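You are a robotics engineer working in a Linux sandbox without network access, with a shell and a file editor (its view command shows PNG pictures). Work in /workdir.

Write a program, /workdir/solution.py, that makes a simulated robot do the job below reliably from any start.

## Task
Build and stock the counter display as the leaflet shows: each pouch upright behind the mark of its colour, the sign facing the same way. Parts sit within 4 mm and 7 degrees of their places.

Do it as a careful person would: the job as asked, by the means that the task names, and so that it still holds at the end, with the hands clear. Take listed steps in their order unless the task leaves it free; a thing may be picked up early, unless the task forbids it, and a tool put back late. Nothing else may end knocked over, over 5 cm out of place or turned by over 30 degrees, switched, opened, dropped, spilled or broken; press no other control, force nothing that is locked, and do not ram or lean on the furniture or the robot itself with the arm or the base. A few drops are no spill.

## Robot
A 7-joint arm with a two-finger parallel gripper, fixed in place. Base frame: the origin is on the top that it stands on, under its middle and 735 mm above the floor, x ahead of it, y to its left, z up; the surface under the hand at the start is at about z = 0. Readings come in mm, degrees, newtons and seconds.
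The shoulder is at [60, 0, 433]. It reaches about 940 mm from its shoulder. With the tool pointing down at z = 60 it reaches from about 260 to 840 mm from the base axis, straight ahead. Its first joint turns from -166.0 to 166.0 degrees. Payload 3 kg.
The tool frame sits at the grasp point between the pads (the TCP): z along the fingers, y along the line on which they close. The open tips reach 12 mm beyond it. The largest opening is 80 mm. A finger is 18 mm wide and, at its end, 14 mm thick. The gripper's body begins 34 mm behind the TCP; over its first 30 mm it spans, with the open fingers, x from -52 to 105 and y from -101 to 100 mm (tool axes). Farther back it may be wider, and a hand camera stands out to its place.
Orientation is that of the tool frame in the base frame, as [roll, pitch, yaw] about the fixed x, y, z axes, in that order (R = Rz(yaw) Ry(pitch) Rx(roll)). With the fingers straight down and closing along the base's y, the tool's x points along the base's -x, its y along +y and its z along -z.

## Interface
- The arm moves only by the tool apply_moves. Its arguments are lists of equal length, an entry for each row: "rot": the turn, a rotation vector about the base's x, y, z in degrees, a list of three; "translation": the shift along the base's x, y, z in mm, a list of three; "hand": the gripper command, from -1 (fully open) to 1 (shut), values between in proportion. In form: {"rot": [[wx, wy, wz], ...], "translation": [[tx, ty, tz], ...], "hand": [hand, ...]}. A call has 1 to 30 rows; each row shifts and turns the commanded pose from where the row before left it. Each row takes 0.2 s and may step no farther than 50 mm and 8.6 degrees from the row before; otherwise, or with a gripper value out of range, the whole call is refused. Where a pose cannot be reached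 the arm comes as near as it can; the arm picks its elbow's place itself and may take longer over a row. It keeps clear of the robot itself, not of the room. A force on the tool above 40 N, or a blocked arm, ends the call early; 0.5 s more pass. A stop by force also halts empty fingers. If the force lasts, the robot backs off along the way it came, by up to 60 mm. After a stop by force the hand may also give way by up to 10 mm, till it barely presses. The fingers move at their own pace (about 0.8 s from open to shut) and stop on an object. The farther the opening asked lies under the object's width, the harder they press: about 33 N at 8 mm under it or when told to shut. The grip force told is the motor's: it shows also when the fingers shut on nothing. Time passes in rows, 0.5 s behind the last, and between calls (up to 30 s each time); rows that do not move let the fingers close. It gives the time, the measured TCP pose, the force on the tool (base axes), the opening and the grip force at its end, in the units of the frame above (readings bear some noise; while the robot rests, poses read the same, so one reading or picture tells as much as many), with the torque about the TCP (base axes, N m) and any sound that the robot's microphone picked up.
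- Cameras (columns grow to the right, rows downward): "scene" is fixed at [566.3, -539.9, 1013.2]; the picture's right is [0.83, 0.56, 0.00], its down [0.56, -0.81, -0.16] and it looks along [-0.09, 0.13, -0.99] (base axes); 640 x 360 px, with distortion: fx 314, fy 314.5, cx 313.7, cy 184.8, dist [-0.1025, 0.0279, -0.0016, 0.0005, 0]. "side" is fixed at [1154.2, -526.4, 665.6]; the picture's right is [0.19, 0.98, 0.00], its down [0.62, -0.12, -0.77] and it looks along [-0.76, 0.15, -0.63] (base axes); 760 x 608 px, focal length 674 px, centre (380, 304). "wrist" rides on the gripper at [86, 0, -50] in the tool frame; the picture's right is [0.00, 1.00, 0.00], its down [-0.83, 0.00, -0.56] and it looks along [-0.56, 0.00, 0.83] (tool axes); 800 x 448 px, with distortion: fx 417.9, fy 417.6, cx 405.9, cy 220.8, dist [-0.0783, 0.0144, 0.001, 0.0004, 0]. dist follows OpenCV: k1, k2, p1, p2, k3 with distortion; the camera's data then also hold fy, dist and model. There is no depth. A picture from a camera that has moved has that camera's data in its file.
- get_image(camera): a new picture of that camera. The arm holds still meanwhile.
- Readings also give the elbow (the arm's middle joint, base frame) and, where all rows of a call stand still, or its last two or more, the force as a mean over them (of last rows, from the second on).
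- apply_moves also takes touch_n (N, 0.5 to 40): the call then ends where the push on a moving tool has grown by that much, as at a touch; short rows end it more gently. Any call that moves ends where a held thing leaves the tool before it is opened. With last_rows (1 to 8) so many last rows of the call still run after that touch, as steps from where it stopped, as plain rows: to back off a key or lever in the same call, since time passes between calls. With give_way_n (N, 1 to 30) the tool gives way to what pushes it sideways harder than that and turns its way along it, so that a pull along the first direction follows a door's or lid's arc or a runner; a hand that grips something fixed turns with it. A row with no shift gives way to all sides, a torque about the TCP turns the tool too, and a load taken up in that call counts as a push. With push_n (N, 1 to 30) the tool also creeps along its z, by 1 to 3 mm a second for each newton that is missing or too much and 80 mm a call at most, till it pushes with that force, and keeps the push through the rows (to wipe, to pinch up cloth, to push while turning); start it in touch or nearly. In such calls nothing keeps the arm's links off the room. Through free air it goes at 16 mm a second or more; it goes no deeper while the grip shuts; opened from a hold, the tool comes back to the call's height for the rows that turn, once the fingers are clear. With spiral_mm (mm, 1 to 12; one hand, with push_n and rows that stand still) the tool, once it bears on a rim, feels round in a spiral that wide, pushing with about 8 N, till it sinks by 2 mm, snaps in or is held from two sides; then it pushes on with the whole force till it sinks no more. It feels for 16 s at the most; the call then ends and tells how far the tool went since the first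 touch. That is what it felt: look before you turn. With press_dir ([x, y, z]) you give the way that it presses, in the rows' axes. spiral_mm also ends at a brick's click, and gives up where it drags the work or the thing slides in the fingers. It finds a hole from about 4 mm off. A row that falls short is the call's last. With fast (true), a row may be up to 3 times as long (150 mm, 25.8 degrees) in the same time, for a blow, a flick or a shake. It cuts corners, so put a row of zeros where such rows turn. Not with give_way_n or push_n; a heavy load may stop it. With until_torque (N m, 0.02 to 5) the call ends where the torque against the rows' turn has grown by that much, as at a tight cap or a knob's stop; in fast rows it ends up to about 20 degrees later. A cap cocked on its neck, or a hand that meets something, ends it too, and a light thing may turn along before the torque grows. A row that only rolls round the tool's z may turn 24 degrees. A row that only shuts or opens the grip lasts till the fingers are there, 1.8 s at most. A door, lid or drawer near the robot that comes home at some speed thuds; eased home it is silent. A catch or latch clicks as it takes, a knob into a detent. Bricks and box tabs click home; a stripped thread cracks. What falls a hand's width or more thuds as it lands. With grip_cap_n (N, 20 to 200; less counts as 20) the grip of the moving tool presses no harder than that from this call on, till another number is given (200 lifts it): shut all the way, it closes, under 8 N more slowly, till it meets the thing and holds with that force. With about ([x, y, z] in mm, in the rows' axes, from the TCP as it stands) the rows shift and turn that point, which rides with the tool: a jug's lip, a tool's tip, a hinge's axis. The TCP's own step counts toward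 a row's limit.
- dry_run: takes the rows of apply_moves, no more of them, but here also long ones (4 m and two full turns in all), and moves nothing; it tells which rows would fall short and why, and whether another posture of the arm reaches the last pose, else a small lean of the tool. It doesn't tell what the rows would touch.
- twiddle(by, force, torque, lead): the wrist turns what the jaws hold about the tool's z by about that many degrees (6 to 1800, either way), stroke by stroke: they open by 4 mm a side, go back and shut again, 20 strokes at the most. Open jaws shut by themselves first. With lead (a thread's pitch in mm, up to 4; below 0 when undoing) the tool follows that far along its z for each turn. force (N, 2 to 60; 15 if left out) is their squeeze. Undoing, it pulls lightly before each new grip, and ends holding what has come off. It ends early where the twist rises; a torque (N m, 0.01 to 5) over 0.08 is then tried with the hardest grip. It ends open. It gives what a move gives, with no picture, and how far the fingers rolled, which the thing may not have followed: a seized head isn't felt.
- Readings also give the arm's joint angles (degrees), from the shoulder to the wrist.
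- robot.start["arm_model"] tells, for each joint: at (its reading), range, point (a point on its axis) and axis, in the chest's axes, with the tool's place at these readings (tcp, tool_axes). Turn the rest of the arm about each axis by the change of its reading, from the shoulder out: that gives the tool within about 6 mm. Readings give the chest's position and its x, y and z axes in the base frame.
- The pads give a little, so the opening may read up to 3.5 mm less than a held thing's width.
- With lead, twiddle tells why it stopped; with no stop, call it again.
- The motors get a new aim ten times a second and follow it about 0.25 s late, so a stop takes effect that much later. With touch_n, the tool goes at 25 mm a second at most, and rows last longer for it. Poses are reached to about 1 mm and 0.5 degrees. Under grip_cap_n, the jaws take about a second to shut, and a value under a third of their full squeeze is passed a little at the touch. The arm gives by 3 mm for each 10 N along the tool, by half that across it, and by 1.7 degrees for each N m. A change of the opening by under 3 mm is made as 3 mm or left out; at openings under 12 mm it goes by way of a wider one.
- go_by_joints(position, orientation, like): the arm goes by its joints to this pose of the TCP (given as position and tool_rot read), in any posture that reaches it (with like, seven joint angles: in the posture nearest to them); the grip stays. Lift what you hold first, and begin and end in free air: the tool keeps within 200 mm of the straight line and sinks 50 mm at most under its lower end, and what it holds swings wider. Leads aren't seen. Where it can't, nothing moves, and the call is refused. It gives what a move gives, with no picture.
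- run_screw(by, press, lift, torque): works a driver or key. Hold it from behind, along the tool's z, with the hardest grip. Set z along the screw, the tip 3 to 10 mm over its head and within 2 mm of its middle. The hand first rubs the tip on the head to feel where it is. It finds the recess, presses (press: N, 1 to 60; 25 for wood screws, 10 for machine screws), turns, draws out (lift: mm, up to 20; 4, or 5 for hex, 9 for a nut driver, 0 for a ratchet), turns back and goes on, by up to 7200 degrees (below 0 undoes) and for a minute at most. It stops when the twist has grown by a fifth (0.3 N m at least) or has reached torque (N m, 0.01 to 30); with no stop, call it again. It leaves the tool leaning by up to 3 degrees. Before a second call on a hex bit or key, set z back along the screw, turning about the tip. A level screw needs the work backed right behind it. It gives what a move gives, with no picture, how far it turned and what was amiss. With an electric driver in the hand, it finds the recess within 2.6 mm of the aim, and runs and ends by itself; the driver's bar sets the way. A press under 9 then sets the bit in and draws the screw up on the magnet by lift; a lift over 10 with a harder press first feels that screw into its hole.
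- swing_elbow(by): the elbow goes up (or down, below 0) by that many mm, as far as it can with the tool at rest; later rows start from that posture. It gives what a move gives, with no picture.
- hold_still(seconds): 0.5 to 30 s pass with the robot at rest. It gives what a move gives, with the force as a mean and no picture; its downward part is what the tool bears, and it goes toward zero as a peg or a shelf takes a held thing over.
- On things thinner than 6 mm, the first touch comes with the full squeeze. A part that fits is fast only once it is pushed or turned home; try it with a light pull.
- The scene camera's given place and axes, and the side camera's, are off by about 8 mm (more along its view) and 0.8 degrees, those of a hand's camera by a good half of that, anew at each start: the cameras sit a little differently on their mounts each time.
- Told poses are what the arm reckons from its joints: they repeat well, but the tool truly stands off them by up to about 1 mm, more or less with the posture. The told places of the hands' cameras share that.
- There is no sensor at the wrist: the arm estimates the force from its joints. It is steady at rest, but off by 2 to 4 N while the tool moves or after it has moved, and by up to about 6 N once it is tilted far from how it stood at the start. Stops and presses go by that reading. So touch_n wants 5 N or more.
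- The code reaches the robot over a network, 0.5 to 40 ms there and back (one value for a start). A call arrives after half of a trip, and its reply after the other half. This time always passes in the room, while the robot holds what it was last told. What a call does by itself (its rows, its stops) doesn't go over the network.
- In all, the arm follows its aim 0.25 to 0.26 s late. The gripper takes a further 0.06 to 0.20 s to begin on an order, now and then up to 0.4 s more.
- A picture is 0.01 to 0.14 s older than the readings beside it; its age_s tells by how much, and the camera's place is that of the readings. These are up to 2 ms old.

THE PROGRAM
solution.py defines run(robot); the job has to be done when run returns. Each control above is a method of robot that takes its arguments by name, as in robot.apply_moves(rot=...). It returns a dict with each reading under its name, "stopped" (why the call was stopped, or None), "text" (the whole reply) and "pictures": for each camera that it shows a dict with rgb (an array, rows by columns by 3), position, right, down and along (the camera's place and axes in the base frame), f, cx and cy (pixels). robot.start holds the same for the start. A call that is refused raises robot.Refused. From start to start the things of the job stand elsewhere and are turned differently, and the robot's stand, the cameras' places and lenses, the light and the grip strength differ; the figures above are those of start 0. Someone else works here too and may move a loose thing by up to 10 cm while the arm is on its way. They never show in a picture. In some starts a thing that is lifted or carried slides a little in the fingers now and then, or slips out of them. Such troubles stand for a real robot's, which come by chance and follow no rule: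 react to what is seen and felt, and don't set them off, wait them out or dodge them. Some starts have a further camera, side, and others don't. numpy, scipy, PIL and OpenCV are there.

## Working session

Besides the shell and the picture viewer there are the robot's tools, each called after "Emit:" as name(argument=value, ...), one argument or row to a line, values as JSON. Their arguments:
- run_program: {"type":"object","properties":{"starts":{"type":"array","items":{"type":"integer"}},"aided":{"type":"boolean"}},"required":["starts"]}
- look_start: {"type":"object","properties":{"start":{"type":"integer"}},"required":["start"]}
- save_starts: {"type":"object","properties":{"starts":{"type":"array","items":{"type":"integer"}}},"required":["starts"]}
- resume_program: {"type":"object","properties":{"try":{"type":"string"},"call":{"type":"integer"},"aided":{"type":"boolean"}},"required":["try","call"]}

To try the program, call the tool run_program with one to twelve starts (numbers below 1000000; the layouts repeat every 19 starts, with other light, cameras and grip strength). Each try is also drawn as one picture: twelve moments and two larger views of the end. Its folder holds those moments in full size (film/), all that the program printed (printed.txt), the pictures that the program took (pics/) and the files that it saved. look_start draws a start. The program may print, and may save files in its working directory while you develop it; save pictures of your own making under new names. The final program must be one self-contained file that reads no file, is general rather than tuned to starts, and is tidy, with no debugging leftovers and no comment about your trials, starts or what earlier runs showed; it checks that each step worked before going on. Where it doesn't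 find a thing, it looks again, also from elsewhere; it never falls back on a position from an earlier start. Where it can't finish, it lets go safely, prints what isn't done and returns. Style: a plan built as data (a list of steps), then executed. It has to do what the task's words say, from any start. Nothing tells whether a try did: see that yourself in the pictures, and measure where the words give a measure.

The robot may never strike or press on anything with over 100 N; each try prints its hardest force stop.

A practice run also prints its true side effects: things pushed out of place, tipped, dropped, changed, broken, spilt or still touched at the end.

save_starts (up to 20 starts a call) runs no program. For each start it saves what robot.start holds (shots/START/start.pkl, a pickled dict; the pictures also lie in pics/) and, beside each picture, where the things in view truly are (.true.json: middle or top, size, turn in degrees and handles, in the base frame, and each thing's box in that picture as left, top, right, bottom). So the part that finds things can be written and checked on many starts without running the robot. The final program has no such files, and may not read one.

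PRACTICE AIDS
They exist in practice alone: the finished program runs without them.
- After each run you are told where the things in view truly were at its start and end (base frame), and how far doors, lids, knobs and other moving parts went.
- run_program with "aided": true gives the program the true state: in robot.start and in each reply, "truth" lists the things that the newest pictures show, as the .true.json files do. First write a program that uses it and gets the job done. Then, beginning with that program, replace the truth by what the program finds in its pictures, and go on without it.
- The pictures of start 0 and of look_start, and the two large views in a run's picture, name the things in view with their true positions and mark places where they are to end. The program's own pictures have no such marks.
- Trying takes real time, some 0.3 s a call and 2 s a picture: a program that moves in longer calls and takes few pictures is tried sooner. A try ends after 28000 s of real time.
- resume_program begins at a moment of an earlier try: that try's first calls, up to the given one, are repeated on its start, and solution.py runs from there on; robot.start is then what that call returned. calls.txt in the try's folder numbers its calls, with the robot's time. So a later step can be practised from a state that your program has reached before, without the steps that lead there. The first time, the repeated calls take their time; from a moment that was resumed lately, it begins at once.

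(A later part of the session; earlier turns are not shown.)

```bash
cd /workdir; sed -n 370,710p src/60_job.py
```

```text
        if not choice and all(math.dist(part.middle, self.base.middle) > 170 for part in strays):
            choice = self.select(standing, step)
            if not choice and step not in self.put_off:
                return self.put_off.add(step)
        for part in strays if not choice or self.misses > 1 else ():
            stroke = self.planner.drag(part, step, self.base.pose, self.others(part), self.ground())
            if stroke:
                return self.draw_clear(part, *stroke)
        choice = choice or self.select(standing, step)
        if choice:
            return self.take(*choice, step)
        for part in standing:
            part.astray = not part.step
        raise Trouble(f'no {step.kind.name} can be taken' if parts else f'no {step.kind.name} is to be found')

    def draw_clear(self, part, start, end):
        arm, self.misses = self.arm, 0
        arm.grip(0)
        self.travel(shift(z=40) @ start)
        if arm.glide(shift(z=-8) @ start, pace=3, touch_n=TOUCH) and (arm.tool - start)[2, 3] < 8:
            arm.glide(shift(z=-1.5) @ arm.aim)
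            arm.glide(shift(*(end - start)[:3, 3]) @ arm.aim, pace=5, touch_n=2 * TOUCH)
            part.pose = shift(*(arm.tool - start)[:2, 3]) @ part.pose
        self.move(shift(z=40) @ arm.aim, pace=10)
        self.survey()

    def locate(self, part, views, doubt):
        fit = self.fit(part, views, doubt)
        if doubt is ADRIFT:
            far = self.fit(replace(part, pose=self.fit(part, views, 4 * np.array(doubt)).pose), views, doubt)
            fit = far if far.support > fit.support + 0.05 else fit
        if not (fit.good(part.kind.sure - 0.12, 10) if doubt is ACROSS else part.kind.proved(fit, 0.08)):
            part.gone = True
            raise Trouble(f'the {part.kind.name} is not where it was')
        part.pose = fit.pose

    def take(self, part, grasp, step):
        arm = self.arm
        if abs(arm.asked_opening - grasp.ajar) > 1:
            arm.grip(grasp.ajar)
        if not part.step:
            headings = ALL_ROUND if part.astray else heading_of(grasp.pick(part.pose)) + ASKANCE
            views, planned = self.look_at(part.middle, 150 + part.shape.radius, headings, 2 + part.astray), part.pose
            self.locate(part, views, ADRIFT if part.astray else STILL)
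            if np.linalg.norm(gap(planned, part.pose)) > 8:
                return
        self.tried[step].append(grasp.grip)
        self.misses += 1
        self.travel(grasp.pick(part.pose, grasp.depth + 18))
        if grasp.seat is not None:
            self.locate(part, [self.look()], ACROSS)
        goal = grasp.pick(part.pose)
        self.move(grasp.pick(part.pose, grasp.depth + 4))
        if grasp.seat is None:
            arm.trim(grasp.pick(part.pose, grasp.depth + 4))
        stopped = arm.glide(goal, pace=4, touch_n=TOUCH)
        short = difference(arm.tool, goal)[2] if stopped else 0.0
        if short > grasp.spare + 1:
            self.move(grasp.pick(part.pose, grasp.depth + 18), pace=10)
            raise Trouble(f'the fingers met something at the {part.kind.name}')
        if not stopped and grasp.seat is not None:
            arm.trim(goal)
        if any(grasp.lean):
            self.move(grasp.sway(part.pose) @ arm.aim, pace=3)
        arm.grip(0)
        self.things.remove(part)
        self.held, self.grasp = part, replace(grasp, grip=grasp.grip @ shift(z=-short))
        self.grip, part.step, part.seated = self.grasp.grip, None, None
        if not self.holds():
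            raise Trouble(f'the fingers did not get the {part.kind.name}')
        self.move(shift(z=22) @ arm.aim, pace=5)
        self.look()
        self.misses = 0

    def release(self, opening, retreat):
        part, self.held = self.held, None
        self.things.append(part)
        self.arm.grip(opening)
        self.move(retreat, pace=10)

    def lower(self, floor):
        """Lowers the held part till it bears, which is to be with the tool at about some height, and lets it go."""
        arm, part, touched = self.arm, self.held, np.inf
        for beyond in (16, 24, 32, 40):
            stopped = arm.glide(shift(z=floor - beyond - arm.tool[2, 3]) @ arm.aim, pace=1.5, touch_n=TOUCH)
            if stopped and (arm.tool[2, 3] < floor + 3.5 or arm.tool[2, 3] > touched - 2):
                break
            touched = arm.tool[2, 3] if stopped else np.inf
        if not stopped:
            self.voids.append(arm.tool[:3, 3])
            self.move(shift(z=80) @ arm.aim, pace=10)
            raise Trouble(f'the {part.kind.name} finds no footing')
        part.pose, part.astray = arm.tool @ inv(self.grip), True
        self.move(shift(z=1.5) @ arm.aim)
        part.pose = grounded(part.kind, laid(part.kind, part.pose))
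        self.release(self.grasp.ajar, arm.aim @ shift(z=-50))

    def set_down(self, step):
        """Stands the held part on bare counter, where it can be taken anew."""
        self.rise(CARRY)
        self.look()
        ground = self.ground()
        place = self.planner.park(self.held, self.grip, self.grasp.ajar, step, self.base.pose, self.things, ground)
        if place is None:
            raise Trouble(f'there is no room to set the {self.held.kind.name} down')
        self.travel(shift(z=35) @ place @ self.grip)
        self.look()
        self.move(shift(z=10) @ place @ self.grip, pace=8)
        self.arm.trim(shift(z=10) @ place @ self.grip)
        self.lower((place @ self.grip)[2, 3])

    def sink(self):
        self.lower(self.arm.tool[2, 3] - self.hand().lowest(self.arm.tool))

    def tool_for(self, place):
        """The tool's pose with the held part at a pose in the base's frame."""
        return self.base.pose @ place @ self.grip

    def height_over(self, place):
        return (self.arm.tool - self.tool_for(place))[2, 3]

    def sight(self):
        """Measures the held part and the display in one picture.  Returns the part's pose in the base's frame."""
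        view = self.look()
        if self.grip_lost:
            raise Trouble(f'the {self.held.kind.name} is not in the hand as it was')
        self.measure_display([view])
        return inv(self.base.pose) @ view.tool @ inv(self.grip)

    def feel(self, *places, touch=TOUCH):
        """Moves the held part slowly through poses in the base's frame.  False if it meets something."""
        lag = self.arm.aim @ inv(self.arm.tool)
        return not self.arm.glide(*[lag @ self.tool_for(place) for place in places], pace=2, touch_n=touch)

    def hover(self, place, lead, keen=(0, 0, 0)):
        self.move(self.tool_for(place), pace=6)
        self.arm.trim(self.tool_for(place), apply(inv(self.grip), lead), self.base.pose[:3, :3] @ keen)

    def slot_in(self, seat, entry, hop):
        """A side has next to no play, so its back corner goes in first and is drawn to the slot's end.

        The slot's inner wall has a gap, so the front is splayed toward the outer wall, which guides it.
        """
        corner, (aside, beyond, splay) = shift(y=53), hop

        def tilted(y, z, tilt=0, splay=0):
            turn = spin(x=-tilt, z=np.sign(seat[0, 3]) * splay)
            return shift(aside, y, entry + z) @ seat @ corner @ turn @ inv(corner)

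        self.hover(tilted(-2.5, 1.5, 5, splay), corner[:3, 3], keen=(1, 0, 0))
        if self.feel(tilted(-2.5, -4.5, 5, splay)) or self.height_over(tilted(-2.5, -2.5, 5)) < 0:
            self.feel(tilted(beyond, -4.5, 4, splay), tilted(beyond + 0.3, -4.5, 1, splay / 2), tilted(0.8, -7),
                      tilted(0.3, -entry - 2), touch=TOUCH + 2)

    def tip_in(self, seat, entry, hop):
        """The step block's ends don't show while it is held, so one goes in well short and makes room for the other."""
        end = math.copysign(1, hop[0])
        corner = (90.3 * end, 0, 0)

        def tilted(x, z, tilt):
            return shift(x * end, 0, entry + z) @ seat @ shift(*corner) @ spin(y=tilt * end) @ inv(shift(*corner))

        self.hover(tilted(-6, 3, 4), corner)
        self.feel(tilted(-6, -7, 4), tilted(2.5, -7, 4), tilted(2.5, -7, 0), tilted(0, -10, 0))

    def set_in(self, step, seat, height, hop):
        """Straight down.  No notch guides a pouch, so it is lined up once more while it still hangs free."""
        x, y = hop[0] + step.berth * (height > 0.9 * step.entry), hop[1]
        self.hover(shift(x, y, height) @ seat, (0, 0, 0))
        end = shift(*np.clip(hop, -1, 1), 3 if step.kind is POUCH else -1.5) @ seat
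        free = self.feel(*[shift(x, y, height - 13) @ seat] * int(height > 17), end)
        over = self.height_over(seat) + (0 if free else 3)
        if step.kind is POUCH and over < step.kind.slack + 2:
            self.arm.trim(self.tool_for(shift(z=over) @ seat), apply(inv(self.grip), POUCH.shape.middle))
            self.feel(shift(z=-0.7) @ seat)

    def seat(self, step):
        """Puts the held part into its seat and lets it go."""
        part = self.held
        options = self.planner.seatable([replace(self.grasp, grip=self.grip)], step, self.base.pose,
                                        cloud_of(self.things), least=0.3)
        if not options:
            raise Trouble(f'the {part.kind.name} cannot be seated as it is held')
        grasp = min(options, key=lambda option: option.cost)
        aside = shift(y=-85) if step.kind is STEP else shift(x=step.berth)
        self.travel(self.tool_for(aside @ shift(z=CARRY - step.seat[2]) @ grasp.seat))
        self.sight()
        self.move(self.tool_for(aside @ shift(z=step.entry + 9) @ grasp.seat), pace=20)
        self.sight()
        height = step.entry + 4
        for hop in step.kind.hops:
            if gap(self.grip, grasp.grip)[1] > 9:
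                raise Trouble(f'the {part.kind.name} has turned in the hand')
            if step.kind is SIDE:
                self.slot_in(grasp.seat, step.entry, hop)
            elif step.kind is STEP and height > step.entry:
                self.tip_in(grasp.seat, step.entry, hop)
            else:
                self.set_in(step, grasp.seat, height, hop)
            place = self.sight()
            short = np.abs(apply(place, part.shape.corners) - apply(grasp.seat, part.shape.corners))[:, 2].max()
            if short < step.kind.slack:
                part.pose = levelled(self.base.pose @ place, self.base.pose[2, 3] + step.seat[2])
                part.step, part.astray, self.reviewed = step, False, False
                return self.release(step.kind.ajar, shift(z=step.kind.depth + 12) @ self.arm.aim)
            height = step.entry + 3 if step.kind is SIDE else short + 6
            self.move(shift(z=max(0, grasp.seat[2, 3] + height - place[2, 3])) @ self.arm.aim, pace=6)
        raise Trouble(f'the {step.name} will not go in')

    def sits(self, part, step, tolerance):
        turned = part.kind.reversible and abs(yaw_of(inv(self.base.pose) @ part.pose)) > 90
        goal, middle = self.base.pose @ shift(*step.seat) @ spin(z=180 * turned), shift(*part.shape.middle)
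        x, y, z, *turn = difference(goal @ middle, part.pose @ middle)
        return bool(math.hypot(x, y) < tolerance and abs(z) < 3 and np.linalg.norm(turn) < 5.5)

    def judge(self, part, views, tolerance, width=1.0):
        """Measures a part in the display."""
        fit = fit_edges(views, part.shape, part.pose, width * np.array(part.kind.play), self.others(part))
        part.seated = None
        if fit.count > 15 and part.kind.proved(fit, 0.1):
            part.pose = fit.pose
            part.seated = self.sits(part, part.step, tolerance)

    def inspect(self, part, tolerance):
        """Checks that a part sits as it should, with a second, fuller look if it seems not to."""
        headings, views = heading_of(self.arm.aim) + ASKANCE, []
        for width in (1.0, 2.5):
            views += self.look_at(part.middle, 270, ALL_ROUND if views else headings, count=2 + bool(views))
            self.measure_display(views)
            self.judge(part, views, tolerance, width)
            if part.seated:
                return
        if part.seated is None:
            step, part.step, part.astray = part.step, None, True
            self.forget([part])
            raise Trouble(f'the {step.name} is not to be seen in its place')
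        print(f'Setback: the {part.step.name} does not sit as it should')

    def review(self):
        """Checks the display, all but what later parts have shut in; what is in doubt counts as not done."""
        views = self.look_at(apply(self.base.pose, (0, 0, 80)), 330, count=3)
        self.measure_display(views)
        shut_in = {kind for part in self.built() for kind in SHUTS_IN.get(part.kind, ())}
        for part in self.built():
            if part.seated and part.kind not in shut_in:
                self.judge(part, views, 3.5)
                part.seated = part.seated or None
        self.reviewed = True

    def placed(self, step):
        return next((part for part in self.built() if part.step is step), None)

    def perform(self, step):
        """Takes a step one stage on: a stray is stood up, any other part is seated and checked."""
        if not self.held and (not self.placed(step) or self.placed(step).seated is False):
            self.fetch(step)
        if self.held:
            (self.set_down if self.grasp.seat is None else self.seat)(step)
        if self.placed(step):
            self.inspect(self.placed(step), 2.7 if len(self.tried[step]) < 2 else 3.5)

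    def check_hand(self):
        """Opens a hand that has lost its part, and notes where that was."""
        if self.held and not self.holds():
            part, self.held, self.reviewed = self.held, None, False
            part.pose = shift(*self.arm.tool[:2, 3]) @ inv(shift(*part.shape.middle))
            part.astray = part.gone = True
            self.former.append(part)
            self.arm.grip(self.grasp.ajar)

    def recover(self, step):
        """Looks all over anew.  A stray found in its seat is no stray.  A part that gives trouble twice is set down."""
        self.check_hand()
        twice, self.troubled = self.held and self.held is self.troubled, self.held
        self.survey()
        for part, place in product(self.loose(), PLAN):
            if self.suits(part, place) and not self.placed(place) and self.sits(part, place, 3.5):
                part.step, part.seated, part.astray = place, True, False
        if twice:
            self.set_down(step)
        if self.built() and not self.held and not self.reviewed:
            self.review()

    def undone(self):
        return [step for step in PLAN if not any(part.step is step and part.seated for part in self.things)]

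    def next_step(self):
        """The first step that is not done, but the order within a row of pouches is free."""
        first, *rest = self.undone() or PLAN[-1:]
        row = [step for step in rest if step.kind is POUCH and step.seat[1:] == first.seat[1:]]
        return min([first] + row, key=lambda step: step in self.put_off)

    def note_setback(self, trouble):
        print(f'Setback: {trouble}')
        self.arm.aim = self.arm.tool

    def work(self):
        """Goes through the plan.  After a setback of any sort, all is looked over before the work goes on."""
        stages, unsure = Counter(), True
        while self.undone() or not self.reviewed:
            step = self.next_step()
            stages[step] += 1
            if stages[step] > 22:
                return
            try:
                if unsure:
                    self.recover(step)
                elif self.undone():
                    self.perform(step)
                else:
                    self.review()
                unsure = False
            except Exception as trouble:
                self.note_setback(trouble)
                unsure = True

    def withdraw(self):
        """Leaves the hand empty and clear of all.  A part that can't be set down is lowered where it is."""
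        for let_go in (lambda: self.set_down(self.next_step()), self.sink, None):
            try:
                self.check_hand()
                if self.held and let_go:
                    let_go()
                self.rise()
                return
            except Exception as trouble:
                self.note_setback(trouble)

    def run(self):
        self.work()
        self.withdraw()
        undone = ', '.join(step.name for step in self.undone())
        print(f'Not done: {undone}' if undone else 'The display is done.')


def run(robot):
    Job(robot).run()
```

```bash
cd /workdir; cat dev/shots.py; cat dev/hooks.py; cat dev/lg.sh; cat /tmp/g2.py; ls runs/050_start323
```

```text
"""python3 dev/shots.py RUN cols scale overlay(0/1) n n n ... -> /tmp/v.png"""
import sys; sys.path.insert(0,'/workdir/dev')
from lib import *
BYNAME={k.name:k for k in [*KINDS.values(),LEAFLET]}
def shots(run):
    r,_,st=str(run).partition('/'); d=glob.glob(f'/workdir/runs/{int(r):03d}_start{st or "*"}')[0]
    S=pickle.load(open(d+'/shots.pkl','rb'))
    ref=next(s for s in S if s['cam']=='wrist' and np.abs(s['mount']-np.eye(4)).max()>0)
    base=[t for t in things_of(ref) if t.kind is BASE][0]
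    tint=counter_tint([view_of(s,ref['mount']) for s in S[2:8] if s['cam']=='wrist'],base)
    cast=tint-TINTS['counter'][:2]
    for s in S: s['cast']=cast*1.07 if s['cam']=='wrist' else (0,0)
    return S
def view_of(s,mount=None):
    p=dict(s['pic']); p['rgb']=np.ascontiguousarray(cv2.imdecode(p['rgb'],1)[...,::-1]); v=View(p,s.get('cast',(0,0)))
    v.tool,v.opening=s['tool'],s['opening']
    v.told=s.get('told',v.told)
    if s['cam']=='wrist': v.eye=v.told@(s['mount'] if mount is None else mount)
    return v
def things_of(s):
    return [Thing(BYNAME[n],p,(c,)*3 if isinstance(c,str) else c,st and [x for x in PLAN if x.name==st][0]) for n,p,c,st in s['things']]
def held_of(s):
    return s['held'] and Thing(BYNAME[s['held'][0]],s['tool']@inv(s['held'][1]),s['held'][2])
def tile(ims,cols):
    h=max(i.shape[0] for i in ims); w=max(i.shape[1] for i in ims)
    ims=[np.pad(i,((0,h-i.shape[0]),(0,w-i.shape[1]),(0,0))) for i in ims]
    while len(ims)%cols: ims.append(ims[0]*0)
    return np.vstack([np.hstack(ims[i:i+cols]) for i in range(0,len(ims),cols)])
if __name__=='__main__':
    S=shots(sys.argv[1]); cols=int(sys.argv[2]); sc=float(sys.argv[3]); ims=[]
    if len(sys.argv)==5:
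        for i,s in enumerate(S): print(i,s['call'],s['cam'],s['stack'],s['held'] and s['held'][0])
        sys.exit()
    for n in map(int,sys.argv[5:]):
        s=S[n]; v=view_of(s); im=cv2.resize(np.ascontiguousarray(v.rgb[...,::-1]),None,fx=sc,fy=sc,interpolation=cv2.INTER_CUBIC if sc>1 else cv2.INTER_AREA)
        if sys.argv[4]=='1':
            T=things_of(s)+([held_of(s)] if s['held'] else [])
            for t in T: im=draw(v,[(t.shape,t.pose)],im,sc,[o for o in T if o is not t])
        cv2.putText(im,str(n),(4,18),0,.6,(255,255,255),2); ims.append(im)
    cv2.imwrite('/tmp/v.png',tile(ims,cols))


# ================================================================ development hooks
import pickle, time, sys, traceback
np.set_printoptions(precision=2, suppress=True, linewidth=170)
SHOTS, TRUTH, CTX = [], {}, {}
import builtins
_LOG = []


def print(*a, **k):
    _LOG.append(' '.join(str(x) for x in a))
    if sys._getframe(1).f_code.co_name in SPEAK:
        builtins.print(*a)


_KINDS = {'display base': BASE, 'display side': SIDE, 'blue step block': STEP, 'pink rail': RAIL, 'yellow sign board': SIGN, 'chilli pouch': POUCH, 'lime pouch': POUCH, 'cheese pouch': POUCH}
_COL = {'chilli pouch': ('red',) * 3, 'lime pouch': ('green',) * 3, 'cheese pouch': ('yellow',) * 3}


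class Spy:
    def __init__(self, robot):
        self._r, self.start, self.Refused, self.n = robot, robot.start, robot.Refused, 0

    def __getattr__(self, name):
        def call(**k):
            self.n += 1
            if self.n > MAXCALLS or time.process_time() > MAXCPU:
                raise KeyboardInterrupt('cut off for time')
            r = getattr(self._r, name)(**k)
            if name == 'get_image':
                CTX['pic'] = r['pictures'][k['camera']]
                CTX['truth'] = r.get('truth')
            elif name != 'hold_still' and (r.get('stopped') or 'ound' in r['text'] or 'short' in r['text'] or VERBOSE):
                print(f"  [{self.n}] {name} t={r['time']} p={r['position']} F={r['wrist_force']} o={r['opening']} j={np.round(r['joint angles']).astype(int).tolist()} stop={str(r['stopped'])[:60]}",
                      [l for l in r['text'].split('\n') if 'ound' in l or 'short' in l])
            return r
        return call


def _events(job, view, truth):
    known = TRUTH.setdefault('known', [])
    held = None
    if job.held is not None and view.tool is not None:
        want = apply(view.tool @ inv(job.grip), job.held.shape.middle)
        cands = [t for t in truth if _KINDS.get(t['name']) is job.held.kind]
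        held = min(cands, key=lambda t: np.linalg.norm(want - t['centre']), default=None)
        if held is None:
            print('    EVENT held thing not in view', view.number)
        else:
            off = (view.tool @ inv(job.grip))[:3, :3].T @ (held['centre'] - want)
            line = f"held {held['name']} v{view.number} off {off} tilt {held['tilt']} o={view.opening}"
            (event if np.linalg.norm(off) > 4 else print)('    ' + line)
    for t in truth:
        if t is held or 'yaw' not in t or 'tilt' not in t:
            continue
        same = [k for k in known if k['name'] == t['name']]
        if not any(np.linalg.norm(np.subtract(k['centre'], t['centre'])) < 2.5 and abs(wrap(k['yaw'] - t['yaw'])) < 2.5 and abs(k['tilt'] - t['tilt']) < 3 for k in same):
            placed = [x for x in job.things if x.step and _KINDS.get(t['name']) is x.kind and np.linalg.norm(x.middle - t['centre']) < 3.5 and t['tilt'] < 4]
            if TRUTH.get('begun') and not placed:
                near = min(same, key=lambda k: np.linalg.norm(np.subtract(k['centre'], t['centre'])), default=None)
                if near:
                    event(f"    moved v{view.number} call {job.arm.robot.n} {t['name']} {t['centre']} yaw {t['yaw']} tilt {t['tilt']} from {near['centre']} yaw {near['yaw']}")
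            known.append(t)
    TRUTH['begun'] = True


def event(*a):
    TRUTH['events'] = TRUTH.get('events', 0) + 1
    _LOG.append('EVENT ' + ' '.join(map(str, a)))
    if TRUTH['events'] <= SAY_EVENTS:
        builtins.print(*a)


def _keep(view, cam):
    job = CTX['job']
    pic = dict(CTX['pic']); pic['rgb'] = cv2.imencode('.jpg', np.ascontiguousarray(pic['rgb'][..., ::-1]), [cv2.IMWRITE_JPEG_QUALITY, 97, cv2.IMWRITE_JPEG_SAMPLING_FACTOR, cv2.IMWRITE_JPEG_SAMPLING_FACTOR_444])[1]
    stack = [f.name for f in traceback.extract_stack() if f.name not in ('look', '_look', '_keep', 'wrapped', '_overview', '<listcomp>')][-3:]
    SHOTS.append(dict(pic=pic, told=view.told, cam=cam, call=job.arm.robot.n, tool=view.tool, opening=view.opening, mount=job.arm.mount, stack=stack, truth=CTX['truth'],
                      things=[(t.kind.name, t.pose, t.colours, t.step and t.step.name) for t in job.things],
                      held=job.held and (job.held.kind.name, job.grip, job.held.colours)))
    view.number = len(SHOTS) - 1
    _events(job, view, CTX['truth'] or [])
    return view


_look0, _over0, _fit0 = Arm.look, Arm.overview, fit_edges
Arm.look = lambda self: _keep(_look0(self), 'wrist')
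Arm.overview = lambda self: _keep(_over0(self), 'scene')


def fit_edges(views, shape, place, doubt, others=(), pivot=None):
    f = _fit0(views, shape, place, doubt, others, pivot)
    who = sys._getframe(1).f_code.co_name.replace('<genexpr>', 'spot_standing')
    if who in LOGFITS:
        piv = shift(*shape.middle) if pivot is None else pivot
        name = [k.name for k in _KINDS.values() if k.shape is shape]
        print(f"    fit {who} {name[:1]} v{[getattr(v, 'number', -1) for v in views]} d={difference(place @ piv, f.pose @ piv)} s={f.support:.2f} n={f.count:.0f} ends={f.ends:.2f} w={f.witnesses}")
    return f


_lead0, _cal0 = next_lead, calibrate


def next_lead(hints, visited):
    r = _lead0(hints, visited)
    print('    lead', r, 'of', [(round(float(w), 2), *np.round(p[:2]).astype(int).tolist()) for w, p in sorted(hints, key=lambda h: -h[0])[:5]])
    return r


def calibrate(*a):
    r = _cal0(*a)
    print('    mount', difference(np.eye(4), r[0]), 'quality %.2f' % r[2], 'views', len(a[0]), 'base', difference(np.eye(4), r[1]))
    return r


_setback0 = Job.note_setback


def _setback(self, trouble):
    _setback0(self, trouble)
    if not isinstance(trouble, Trouble):
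        builtins.print('BUG', traceback.format_exc()[-400:]); _LOG.append(traceback.format_exc())
    print('    at setback: opening', self.arm.opening, 'tool', self.arm.tool[:3, 3], 'call', self.arm.robot.n)


Job.note_setback = _setback


def _traced(name):
    f = getattr(Job, name)

    def wrapped(self, *a, **k):
        t = time.process_time()
        print(f"[{self.arm.robot.n}] t={self.arm.reading['time']} {name}", *[x.name for x in a if isinstance(x, Step)])
        r = f(self, *a, **k)
        if name in ('spot_standing', 'spot_fallen', 'survey', 'recall_parts'):
            print('    missing', {k.name + ' ' + c[0]: n for (k, c), n in self.missing().items()}, 'cpu %.1f' % (time.process_time() - t),
                  [(x.kind.name, x.middle.round().tolist(), round(tilt_of(x.pose))) for x in self.things if x.astray])
        if name == 'find_leaflet':
            print('    leaflet', [(x.pose[:2, 3].round().tolist(), round(yaw_of(x.pose))) for x in self.things if x.kind is LEAFLET], 'cpu %.1f' % (time.process_time() - t))
        if name == 'set_down':
            x = self.things[-1]; print('    set down at', x.middle, 'tilt %.1f' % tilt_of(x.pose), 'cpu %.1f' % (time.process_time() - t))
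        if name == 'select' and r:
            g = r[1]; print('    grasp', g.grip[:3, 3], 'z', g.grip[:3, 2], 'x', g.grip[:3, 0], 'lean', g.lean, 'cost %.1f' % g.cost, 'at', r[0].pose[:3, 3], 'seat', g.seat is not None and g.seat[:3, 3], 'width', g.width, 'cpu %.1f' % (time.process_time() - t))
        return r
    setattr(Job, name, wrapped)


for _n in TRACED:
    _traced(_n)


def run(robot):
    t = time.process_time()
    job = CTX['job'] = Job(Spy(robot))
    try:
        job.run()
    except BaseException:
        print(traceback.format_exc()[-250:])
    if job.base:
        print('   base', np.round(job.base.pose[:2, 3], 1), '%.1f' % yaw_of(job.base.pose), 'marks', job.base.colours)
    print('END calls', job.arm.robot.n, 'pics', len(SHOTS), 'time', job.arm.reading['time'], 'cpu %.0f' % (time.process_time() - t))
    open('log.txt', 'w').write('\n'.join(_LOG) + '\n')
    pickle.dump(SHOTS, open('shots.pkl', 'wb'))
#!/bin/bash
# lg.sh RUN_startN from to width
F="fit fit \[.base|spot_display|lead |leaflet|fit judge|spot_standing|select|measure_grip.* v\[[0-9]+,"
grep -n -v -E "$F" /workdir/runs/$1/log.txt | awk -F: -v a=$2 -v b=$3 '$1>=a && $1<=b' | cut -c1-${4:-200}
import sys; sys.path.insert(0,'/workdir/dev')
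from shots import *
st=pickle.load(open('/workdir/shots/323/start.pkl','rb')); P=Planner(Kinematics(st))
G=[g for g in grasps_of(SIDE) if not any(g.lean)]
lens=np.array([86,0,-50.])
for g in G[:28]:
    print(g.grip[:3,3],'pitch %.0f'%np.degrees(np.arcsin(g.grip[1,2])),'back' if g.grip[1,0]>0 else 'front','cost %.1f'%g.cost,'lens %.1f'%SIDE.shape.distance(apply(g.grip,lens[None]))[0],'palm %.1f'%PALM.distance(apply(inv(g.grip),SIDE.shape.skin)).min())
for run,n,step in (('050/323',31,PLAN[1]),('050/323',19,PLAN[0]),('050/343',32,PLAN[1]),('050/343',23,PLAN[0])):
    S=shots(run); T=things_of(S[n]); base=T[0]
    for part in [t for t in T if t.kind is SIDE and not t.step]:
        cloud=cloud_of([t for t in T if t is not part]); out=[]
        for g in G[:60]:
            b=P.cheapest([g],part.pose,cloud,(),lambda batch:P.seatable(batch,step,base.pose,cloud))
            if b: out.append((round(float(b.cost),1),float(g.grip[1,3]),round(float(g.grip[2,3])),round(np.degrees(np.arcsin(g.grip[1,2]))),'back' if g.grip[1,0]>0 else 'front'))
        print(run,step.name,part.middle.round(),sorted(out)[:12])
calls.txt
film
film.png
log.txt
pics
printed.txt
shots.pkl
solution.py
```

```bash
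cd /workdir; cat runs/050_start323/printed.txt | head -60; wc -l runs/050_start323/log.txt; cat src/50_finding.py src/55_astray.py
```

```text
Setback: the right side will not go in
Setback: a move was stopped: the arm fell short
Setback: a move was stopped: the arm fell short
Setback: the side is not where it was
Setback: the side is not where it was
Setback: a move was stopped: stopped in row 4: the held thing left the tool; the commanded pose is now the measured one
Setback: the fingers did not get the side
Setback: the fingers did not get the side
Setback: the fingers did not get the side
Setback: a move was stopped: stopped in row 1: the force on the tool passed its limit at 44 N (the readings are from after the stop); the commanded pose is now the measured one
Not done: right side, step block, front rail, middle rail, back rail, back middle pouch, back left pouch, back right pouch, front middle pouch, front left pouch, front right pouch, sign
   base [ 479.1 -293.5] 80.9 marks ('green', 'yellow', 'red')
END calls 877 pics 211 time 1724.2 cpu 394
624 runs/050_start323/log.txt


# ---------------------------------------------------------------- finding things by their colours

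@lru_cache(maxsize=None)
def stencils(patch, cell):
    """For each turn, weights on the grid that add up a patch and take away a ring round it."""
    x, y, length, width, _ = patch
    reach = cell * math.ceil((math.hypot(abs(x) + length, abs(y) + width) + 16) / cell)
    cells = np.arange(-reach, reach + 1, cell)
    grid = np.stack(np.meshgrid(cells, cells, [0.0]), -1)[:, :, 0]
    result = []
    for yaw in range(0, 360, cell):
        local = apply(spin(z=-yaw), grid)
        outside = np.maximum(np.abs(local[..., 0] - x) - length, np.abs(local[..., 1] - y) - width)
        core, ring = np.clip(0.5 - outside / cell, 0, 1), np.clip(2 - np.abs(outside - 10) / cell, 0, 1)
        result.append((core / core.sum() - ring / ring.sum()).astype(np.float32))
    return result


def plane_grid(centre, radius, cell, height=0.0):
    cells = np.arange(-radius, radius + 1, cell)
    return np.stack(np.meshgrid(cells + centre[0], cells + centre[1], [height]), -1)[:, :, 0]


def coloured(views, colour, grid, others=()):
    """For each view, how well each point of a grid shows a colour (0 if it is hidden), and whether it is in sight."""
    seen = np.array([view.open_to(grid.reshape(-1, 3), None, others).reshape(grid.shape[:2]) for view in views])
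    return np.array([sample(view.likeness(colour), view.project(grid)).clip(0) for view in views]) * seen, seen


def guesses(views, kind, centre, radius, cell, others=()):
    """Upright things whose coloured patches show at the same place in all the views: (score, thing), best first."""
    grid = plane_grid(centre, radius, cell, kind.floor)

    @lru_cache(maxsize=None)
    def response(patch, colour):
        values, seen = coloured(views, colour, grid + (0, 0, patch[4]), others)
        witnesses = seen.sum(0)
        plane = np.exp((np.log(values + 0.08) * seen).sum(0) / witnesses.clip(1)) * (witnesses >= min(2, len(views)))
        return np.array([cv2.filter2D(plane.astype(np.float32), -1, stencil) for stencil in stencils(patch, cell)])

    found = []
    for colours in kind.colourings:
        scores = np.mean([response(patch, colour) for patch, colour in zip(kind.patches, colours)], 0)
        scores = scores[:180 // cell] if kind.reversible else scores
        for _ in range(10):
            turn, row, column = np.unravel_index(scores.argmax(), scores.shape)
            if scores[turn, row, column] < 0.15:
                break
            place = shift(*grid[row, column]) @ spin(z=cell * turn)
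            found.append((scores[turn, row, column], Thing(kind, place, colours)))
            near = (turn + np.arange(-60 // cell, 60 // cell + 1)) % len(scores)
            spot = np.abs(apply(inv(place), grid)[..., :2] - kind.shape.middle[:2]) < kind.shape.half[:2] + 12
            scores[(near[:, None], *np.nonzero(spot.all(2)))] = 0
    return sorted(found, key=lambda guess: -guess[0])


def facing(views, sign, others):
    """The sign's pose with its print on its front, or None if neither face shows enough."""
    votes = []
    for view in views:
        slant = unit(view.eye[:3, 3] - sign.middle) @ sign.pose[:3, 1]
        points = apply(sign.pose, box(np.arange(-90, 90, 1.5), (math.copysign(3, slant),), np.arange(38, 60, 1.5)))
        points = points[view.open_to(points, None, others)]
        if abs(slant) > 0.18 and len(points) > 1000:
            red, green, _ = sample(view.smooth, view.project(points)[None])[0].clip(0).T + 8
            printed = np.ptp(np.percentile(np.log(green / red), (10, 90))) > 0.12
            votes.append(-slant if printed else slant)
    return sign.pose @ spin(z=0 if sum(votes) > 0 else 180) if votes else None


def identify(views, kind, centre, known, wanted):
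    """The standing parts of a kind, other than the known ones, whose colours and edges the views show."""
    fits = []
    inside = [(score, guess) for score, guess in guesses(views, kind, centre, 300, 3, known)
              if math.dist(guess.middle, centre) < 250]
    for score, guess in inside[:wanted + 12]:
        if not any(guess.overlaps(other) for other in known):
            fit = fit_edges(views, kind.shape, guess.pose, (4, 4, 0.6, 0.3, 0.3, 3), known, kind.axes)
            if fit.good(kind.sure - 0.1):
                fits.append((fit.support + fit.ends + score, replace(guess, pose=fit.pose)))
    found = []
    for _, thing in sorted(fits, key=lambda fit: -fit[0]):
        if len(found) < wanted and not any(thing.overlaps(other) for other in known + found):
            found.append(thing)
    return found


def leaflet_in(views, centre, known):
    """The leaflet faces the work: printed paper in nearly all views, with the counter showing round its foot."""
    @lru_cache(maxsize=None)
    def shown(colour, height, quantile):
        values, seen = coloured(views, colour, plane_grid(centre, 700, 10, height))
        rank = np.rint((seen.sum(0) - 1).clip(0) * quantile).astype(int)
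        return np.where(seen.any(0), np.take_along_axis(np.sort(values + 2 * ~seen, 0), rank[None], 0)[0], 0.1)

    across = np.linspace(-200, 200, 21)
    tests = [('counter', 0, 0.85, box(across, (-14,), (0,)))]
    tests += [('counter', 0, 0.85, box((x, 1.08 * x), (-5, 10, 25), (0,))) for x in (-222, 222)]
    tests += [('paper', z, 0.3, box(across, (0.7 * z,), (0,))) for z in (6, 45, 90)]
    tests += [('pink', z, 0.6, box(across, (0.7 * z,), (0,))) for z in (45, 125)]
    bearings, distances, turns = box(np.arange(0, 360, 2.5), range(130, 400, 10), range(-39, 40, 3)).T
    poses = shift(*centre[:2]) @ nudges(5, bearings) @ nudges(1, distances) @ nudges(5, turns)
    scores = 0
    for *test, points in tests:
        columns, rows = np.rint((apply(poses, points) - centre)[..., :2] / 10 + 70).astype(int).T
        scores = scores + np.log(0.03 + shown(*test)[rows, columns].mean(0))
    fit = fit_edges(views, leaflet_shape(0), poses[scores.argmax()], (20, 7, 0.5, 0.5, 0.5, 3), known, np.eye(4))
    return Thing(LEAFLET, fit.pose) if scores.max() > -7.5 and fit.good(0.45) else None


def next_lead(hints, visited):
    """The place most worth a look, from hints (worth, place) and the places looked at already."""
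    worth, places = (np.array(column, float) for column in zip(*hints))
    for place in visited:
        worth *= 1 - 0.8 * np.exp(-(np.linalg.norm((places - place)[:, :2], axis=1) / 150) ** 2)
    near = np.linalg.norm(places - places[worth.argmax()], axis=1) < 200
    return np.average(places[near], axis=0, weights=worth[near] ** 3)


def ring(centre, radius):
    return [centre + apply(spin(z=angle), (radius, 0, 0)) for angle in range(0, 360, 60)]


def counter_edges(view, centre, inside):
    """The counter's edges, as frames whose x points out: long straight steps in colour beyond all inside points."""
    image, offsets, lines = np.log(view.smooth.clip(0) + 8), np.arange(25, 450, 3), []
    for angle in range(360):
        frame = shift(*centre[:2]) @ spin(z=angle)
        frame = frame @ shift(x=apply(inv(frame), inside)[:, 0].max())
        points = apply(frame, box(offsets, range(-300, 301, 20), (0,))).reshape(len(offsets), -1, 3)
        shades = sample(image, view.project(points))
        low, high = np.quantile(shades[3:] - shades[:-3], (0.3, 0.7), axis=1)
        steps = np.linalg.norm(low.clip(min=0) + high.clip(max=0), axis=1)
        lines.append((steps.max(), angle, frame @ shift(x=offsets[np.argmax(steps > 0.35 * steps.max())])))
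    return [frame for step, angle, frame in lines
            if step > 0.06 and step == max(other for other, near, _ in lines if abs(wrap(near - angle)) < 45)]


def counter_tint(views, base):
    """The colour of the counter's top, from just round the base."""
    sides = outline([(-130, -80, 0), (-130, 80, 0), (130, 80, 0), (130, -80, 0)])
    points = apply(base.pose, np.vstack([np.linspace(*side, 25) for side in sides]))
    tints = [sample(view.tint, view.project(points)[None])[0, view.open_to(points, None, [base])] for view in views]
    return np.median(np.vstack(tints), axis=0)


# ---------------------------------------------------------------- finding parts that have fallen

@lru_cache(maxsize=None)
def facets(kind):
    """Points all over what is coloured of a part, the normals there, and the likeness from which each counts.

    A pouch's label weighs most; its contents are pale.
    """
    corners = np.vstack([kind.shape.points, box((-21, 21), (-6, 6), (5,))]) if kind is POUCH else kind.shape.hull
    hull = ConvexHull(corners)
    triangles = corners[hull.simplices]
    areas = np.linalg.norm(np.cross(triangles[:, 1] - triangles[:, 0], triangles[:, 2] - triangles[:, 0]), axis=1)
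    chosen = np.searchsorted(np.cumsum(areas) / areas.sum(), (np.arange(160) + 0.5) / 160)
    points = (np.random.default_rng(0).dirichlet(np.ones(3), len(chosen))[:, :, None] * triangles[chosen]).sum(1)
    normals = hull.equations[chosen, :3]
    if kind is not POUCH:
        return points, normals, 0.35
    label = (points[:, 2] > 61) & (np.abs(normals[:, 1]) > 0.7)
    return points, normals * np.where(label, 2.5, 0.7)[:, None], np.where(label, 0.5, 0.14)


def distinct(kind, poses, count):
    """The first poses that put a part elsewhere than those before them."""
    marks = apply(poses, kind.shape.middle + box(*zip(-kind.shape.half, kind.shape.half)))
    chosen, left = [], np.ones(len(poses), bool)
    while left.any() and len(chosen) < count:
        chosen.append(left.argmax())
        left &= np.linalg.norm(marks[:, :, None] - marks[chosen[-1]], axis=3).min(2).mean(1) > 9
    return poses[chosen]


def patches(view, colour, width):
    """The likeness to a colour, with lettering filled in and without what is more than so many pixels across."""
    likeness = np.maximum(view.likeness(colour), 0.25 * view.likeness(colour, 0.75))
    likeness = cv2.morphologyEx(likeness, cv2.MORPH_CLOSE, np.ones((5, 5)))
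    coarse = cv2.morphologyEx(cv2.resize(likeness, None, fx=0.25, fy=0.25), cv2.MORPH_CLOSE, np.ones((3, 3)))
    disc = cv2.getStructuringElement(cv2.MORPH_ELLIPSE, (round(width / 4),) * 2)
    broad = cv2.dilate(cv2.morphologyEx(coarse, cv2.MORPH_OPEN, disc, borderValue=0), np.ones((5, 5)))
    return cv2.GaussianBlur(likeness * (cv2.resize(broad, view.size) < 0.4), (0, 0), 1.5)


class Evidence:
    """Where the views show a part's colour that no known thing accounts for."""

    def __init__(self, views, kind, colour, centre, known):
        self.kind, self.centre, self.known = kind, centre, known
        self.random, self.layers = np.random.default_rng(0), []
        for view in views:
            alike = np.isfinite(view.depths([part for thing in known for part in thing.showing(colour)]))
            caps = np.where(cv2.dilate(alike.astype(np.uint8), np.ones((7, 7))), 0.2, 1.0)
            width = 3 * np.median(kind.shape.half) * view.focal[0] / (math.dist(view.eye[:3, 3], centre) - 40)
            self.layers.append((view, patches(view, colour, width), caps, view.depths(known)))

    def at(self, points, level):
        """For each view, from 1 where a point is twice as like that colour as level to -1 where it is not at all."""
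        for view, likeness, caps, depths in self.layers:
            pixels = view.project(points)
            cells = tuple(np.moveaxis(np.clip(np.rint(pixels), 0, view.size - 1).astype(int), -1, 0)[::-1])
            shown = view.contains(pixels) & ((points - view.eye[:3, 3]) @ view.eye[:3, 2] < depths[cells] + 5)
            yield view, np.where(shown, np.minimum(likeness[cells] / level - 1, caps[cells]), -0.1)

    def sunk(self, poses):
        return -apply(poses, self.kind.shape.hull)[..., 2].min(1).clip(max=0)

    def score(self, poses):
        """How much of that colour the part covers in each pose, less what else it covers."""
        points, normals, levels = facets(self.kind)
        points, total = apply(poses, points), 0
        for view, gains in self.at(points, levels):
            sights = view.eye[:3, 3] - points.mean(1)
            sights = np.einsum('nij,ni->nj', poses[:, :3, :3], sights / np.linalg.norm(sights, axis=1, keepdims=True))
            total = total + (gains * (sights @ normals.T).clip(0)).mean(1)
        return 4 * total / len(self.layers) - 0.03 * self.sunk(poses)

    def scatter(self, seeds, count=9000):
        """Poses near those in which a part may rest, each with some point of it on a seed; the best first."""
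        random = self.random
        poses = nudge(random.normal(size=(count, 6)) * (0, 0, 0, 15, 15, 0)) @ nudges(5, random.uniform(0, 360, count))
        poses = poses @ random.choice(STANCES, count)
        anchors = np.einsum('nij,nj->ni', poses[:, :3, :3], random.choice(facets(self.kind)[0], count))
        poses[:, :3, 3] = random.choice(seeds, count) - anchors
        poses[:, 2, 3] += self.sunk(poses)
        return poses[np.argsort(-self.score(poses))]

    def improve(self, poses, sizes):
        """Lets each pose climb by random steps of these sizes; the best first."""
        middle, rows = shift(*self.kind.shape.middle), np.arange(len(poses))
        for size in sizes:
            shape = (len(poses), 1500 // len(poses), 6)
            steps = size * self.random.normal(size=shape) * self.random.uniform(0, 1.2, shape)
            steps[:, 0] = 0
            trials = poses[:, None] @ middle @ nudge(steps.reshape(-1, 6)).reshape(*shape[:2], 4, 4) @ inv(middle)
            poses = trials[rows, self.score(trials.reshape(-1, 4, 4)).reshape(shape[:2]).argmax(1)]
        return poses[np.argsort(-self.score(poses))]

    def possible(self, place):
        return not any(Thing(self.kind, place).pierces(other) for other in self.known)

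    def search(self, radius, barred=()):
        """The likeliest poses near the centre but off some places, the best first."""
        grid = box(*[np.arange(x - radius, x + radius + 1, 8) for x in self.centre[:2]], np.arange(4, 200, 8))
        seeds = grid[np.mean([gains for _, gains in self.at(grid, np.min(facets(self.kind)[2]))], 0) > 0.25]
        for place in barred:
            seeds = seeds[np.linalg.norm(seeds - place, axis=1) > 70]
        if len(seeds) < 5:
            return np.zeros((0, 4, 4))
        poses = self.improve(distinct(self.kind, self.scatter(seeds), 50), (10, 8, 6))
        poses = self.improve(distinct(self.kind, poses, 14), (5, 4, 3))
        return poses[self.score(poses) > 0.02]


def find_astray(views, kind, colour, centre, radius, known):
    """The fit of a part at any height and tilt, from its colour and its edges, or None."""
    evidence = Evidence(views, kind, colour, centre, known)
    poses = evidence.search(radius)
    if not len(poses):
        return None
    lengthwise = shift(*kind.shape.middle) @ spin(y=90 * (kind.shape.half.argmax() == 2))
    poses = np.array([place @ lengthwise @ spin(z=end) @ spin(x=roll) @ inv(lengthwise)
                      for place in distinct(kind, poses, 3) for end in (0, 180) for roll in range(0, 360, 90)])
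    poses = evidence.improve(poses, (7, 5, 4, 3, 2, 1.5))
    scores, fits = evidence.score(poses), []
    if scores[0] < 0.1:
        return None
    starts = poses[scores > 0.6 * scores[0]][:10]
    for doubt in (4, 8, 12, 6):
        for place in starts:
            fit = fit_edges(views, kind.shape, place, (doubt,) * 3 + (2 + doubt / 2,) * 3, known)
            fit = fit_edges(views, kind.shape, fit.pose, ADRIFT, known)
            if not (fit.ample() and evidence.possible(fit.pose)):
                fit.support = 0.0
            fits.append((fit.support + 0.2 * evidence.score(fit.pose[None])[0] / scores[0], fit))
        leaders = [fit for _, fit in sorted(fits, key=lambda fit: -fit[0])[:3]]
        if leaders[0].support > 0.8:
            break
        starts = [*poses[:3], *[fit.pose for fit in leaders], *[laid(kind, fit.pose) for fit in leaders]]
    return leaders[0] if leaders[0].support > kind.sure + 0.04 else None
```

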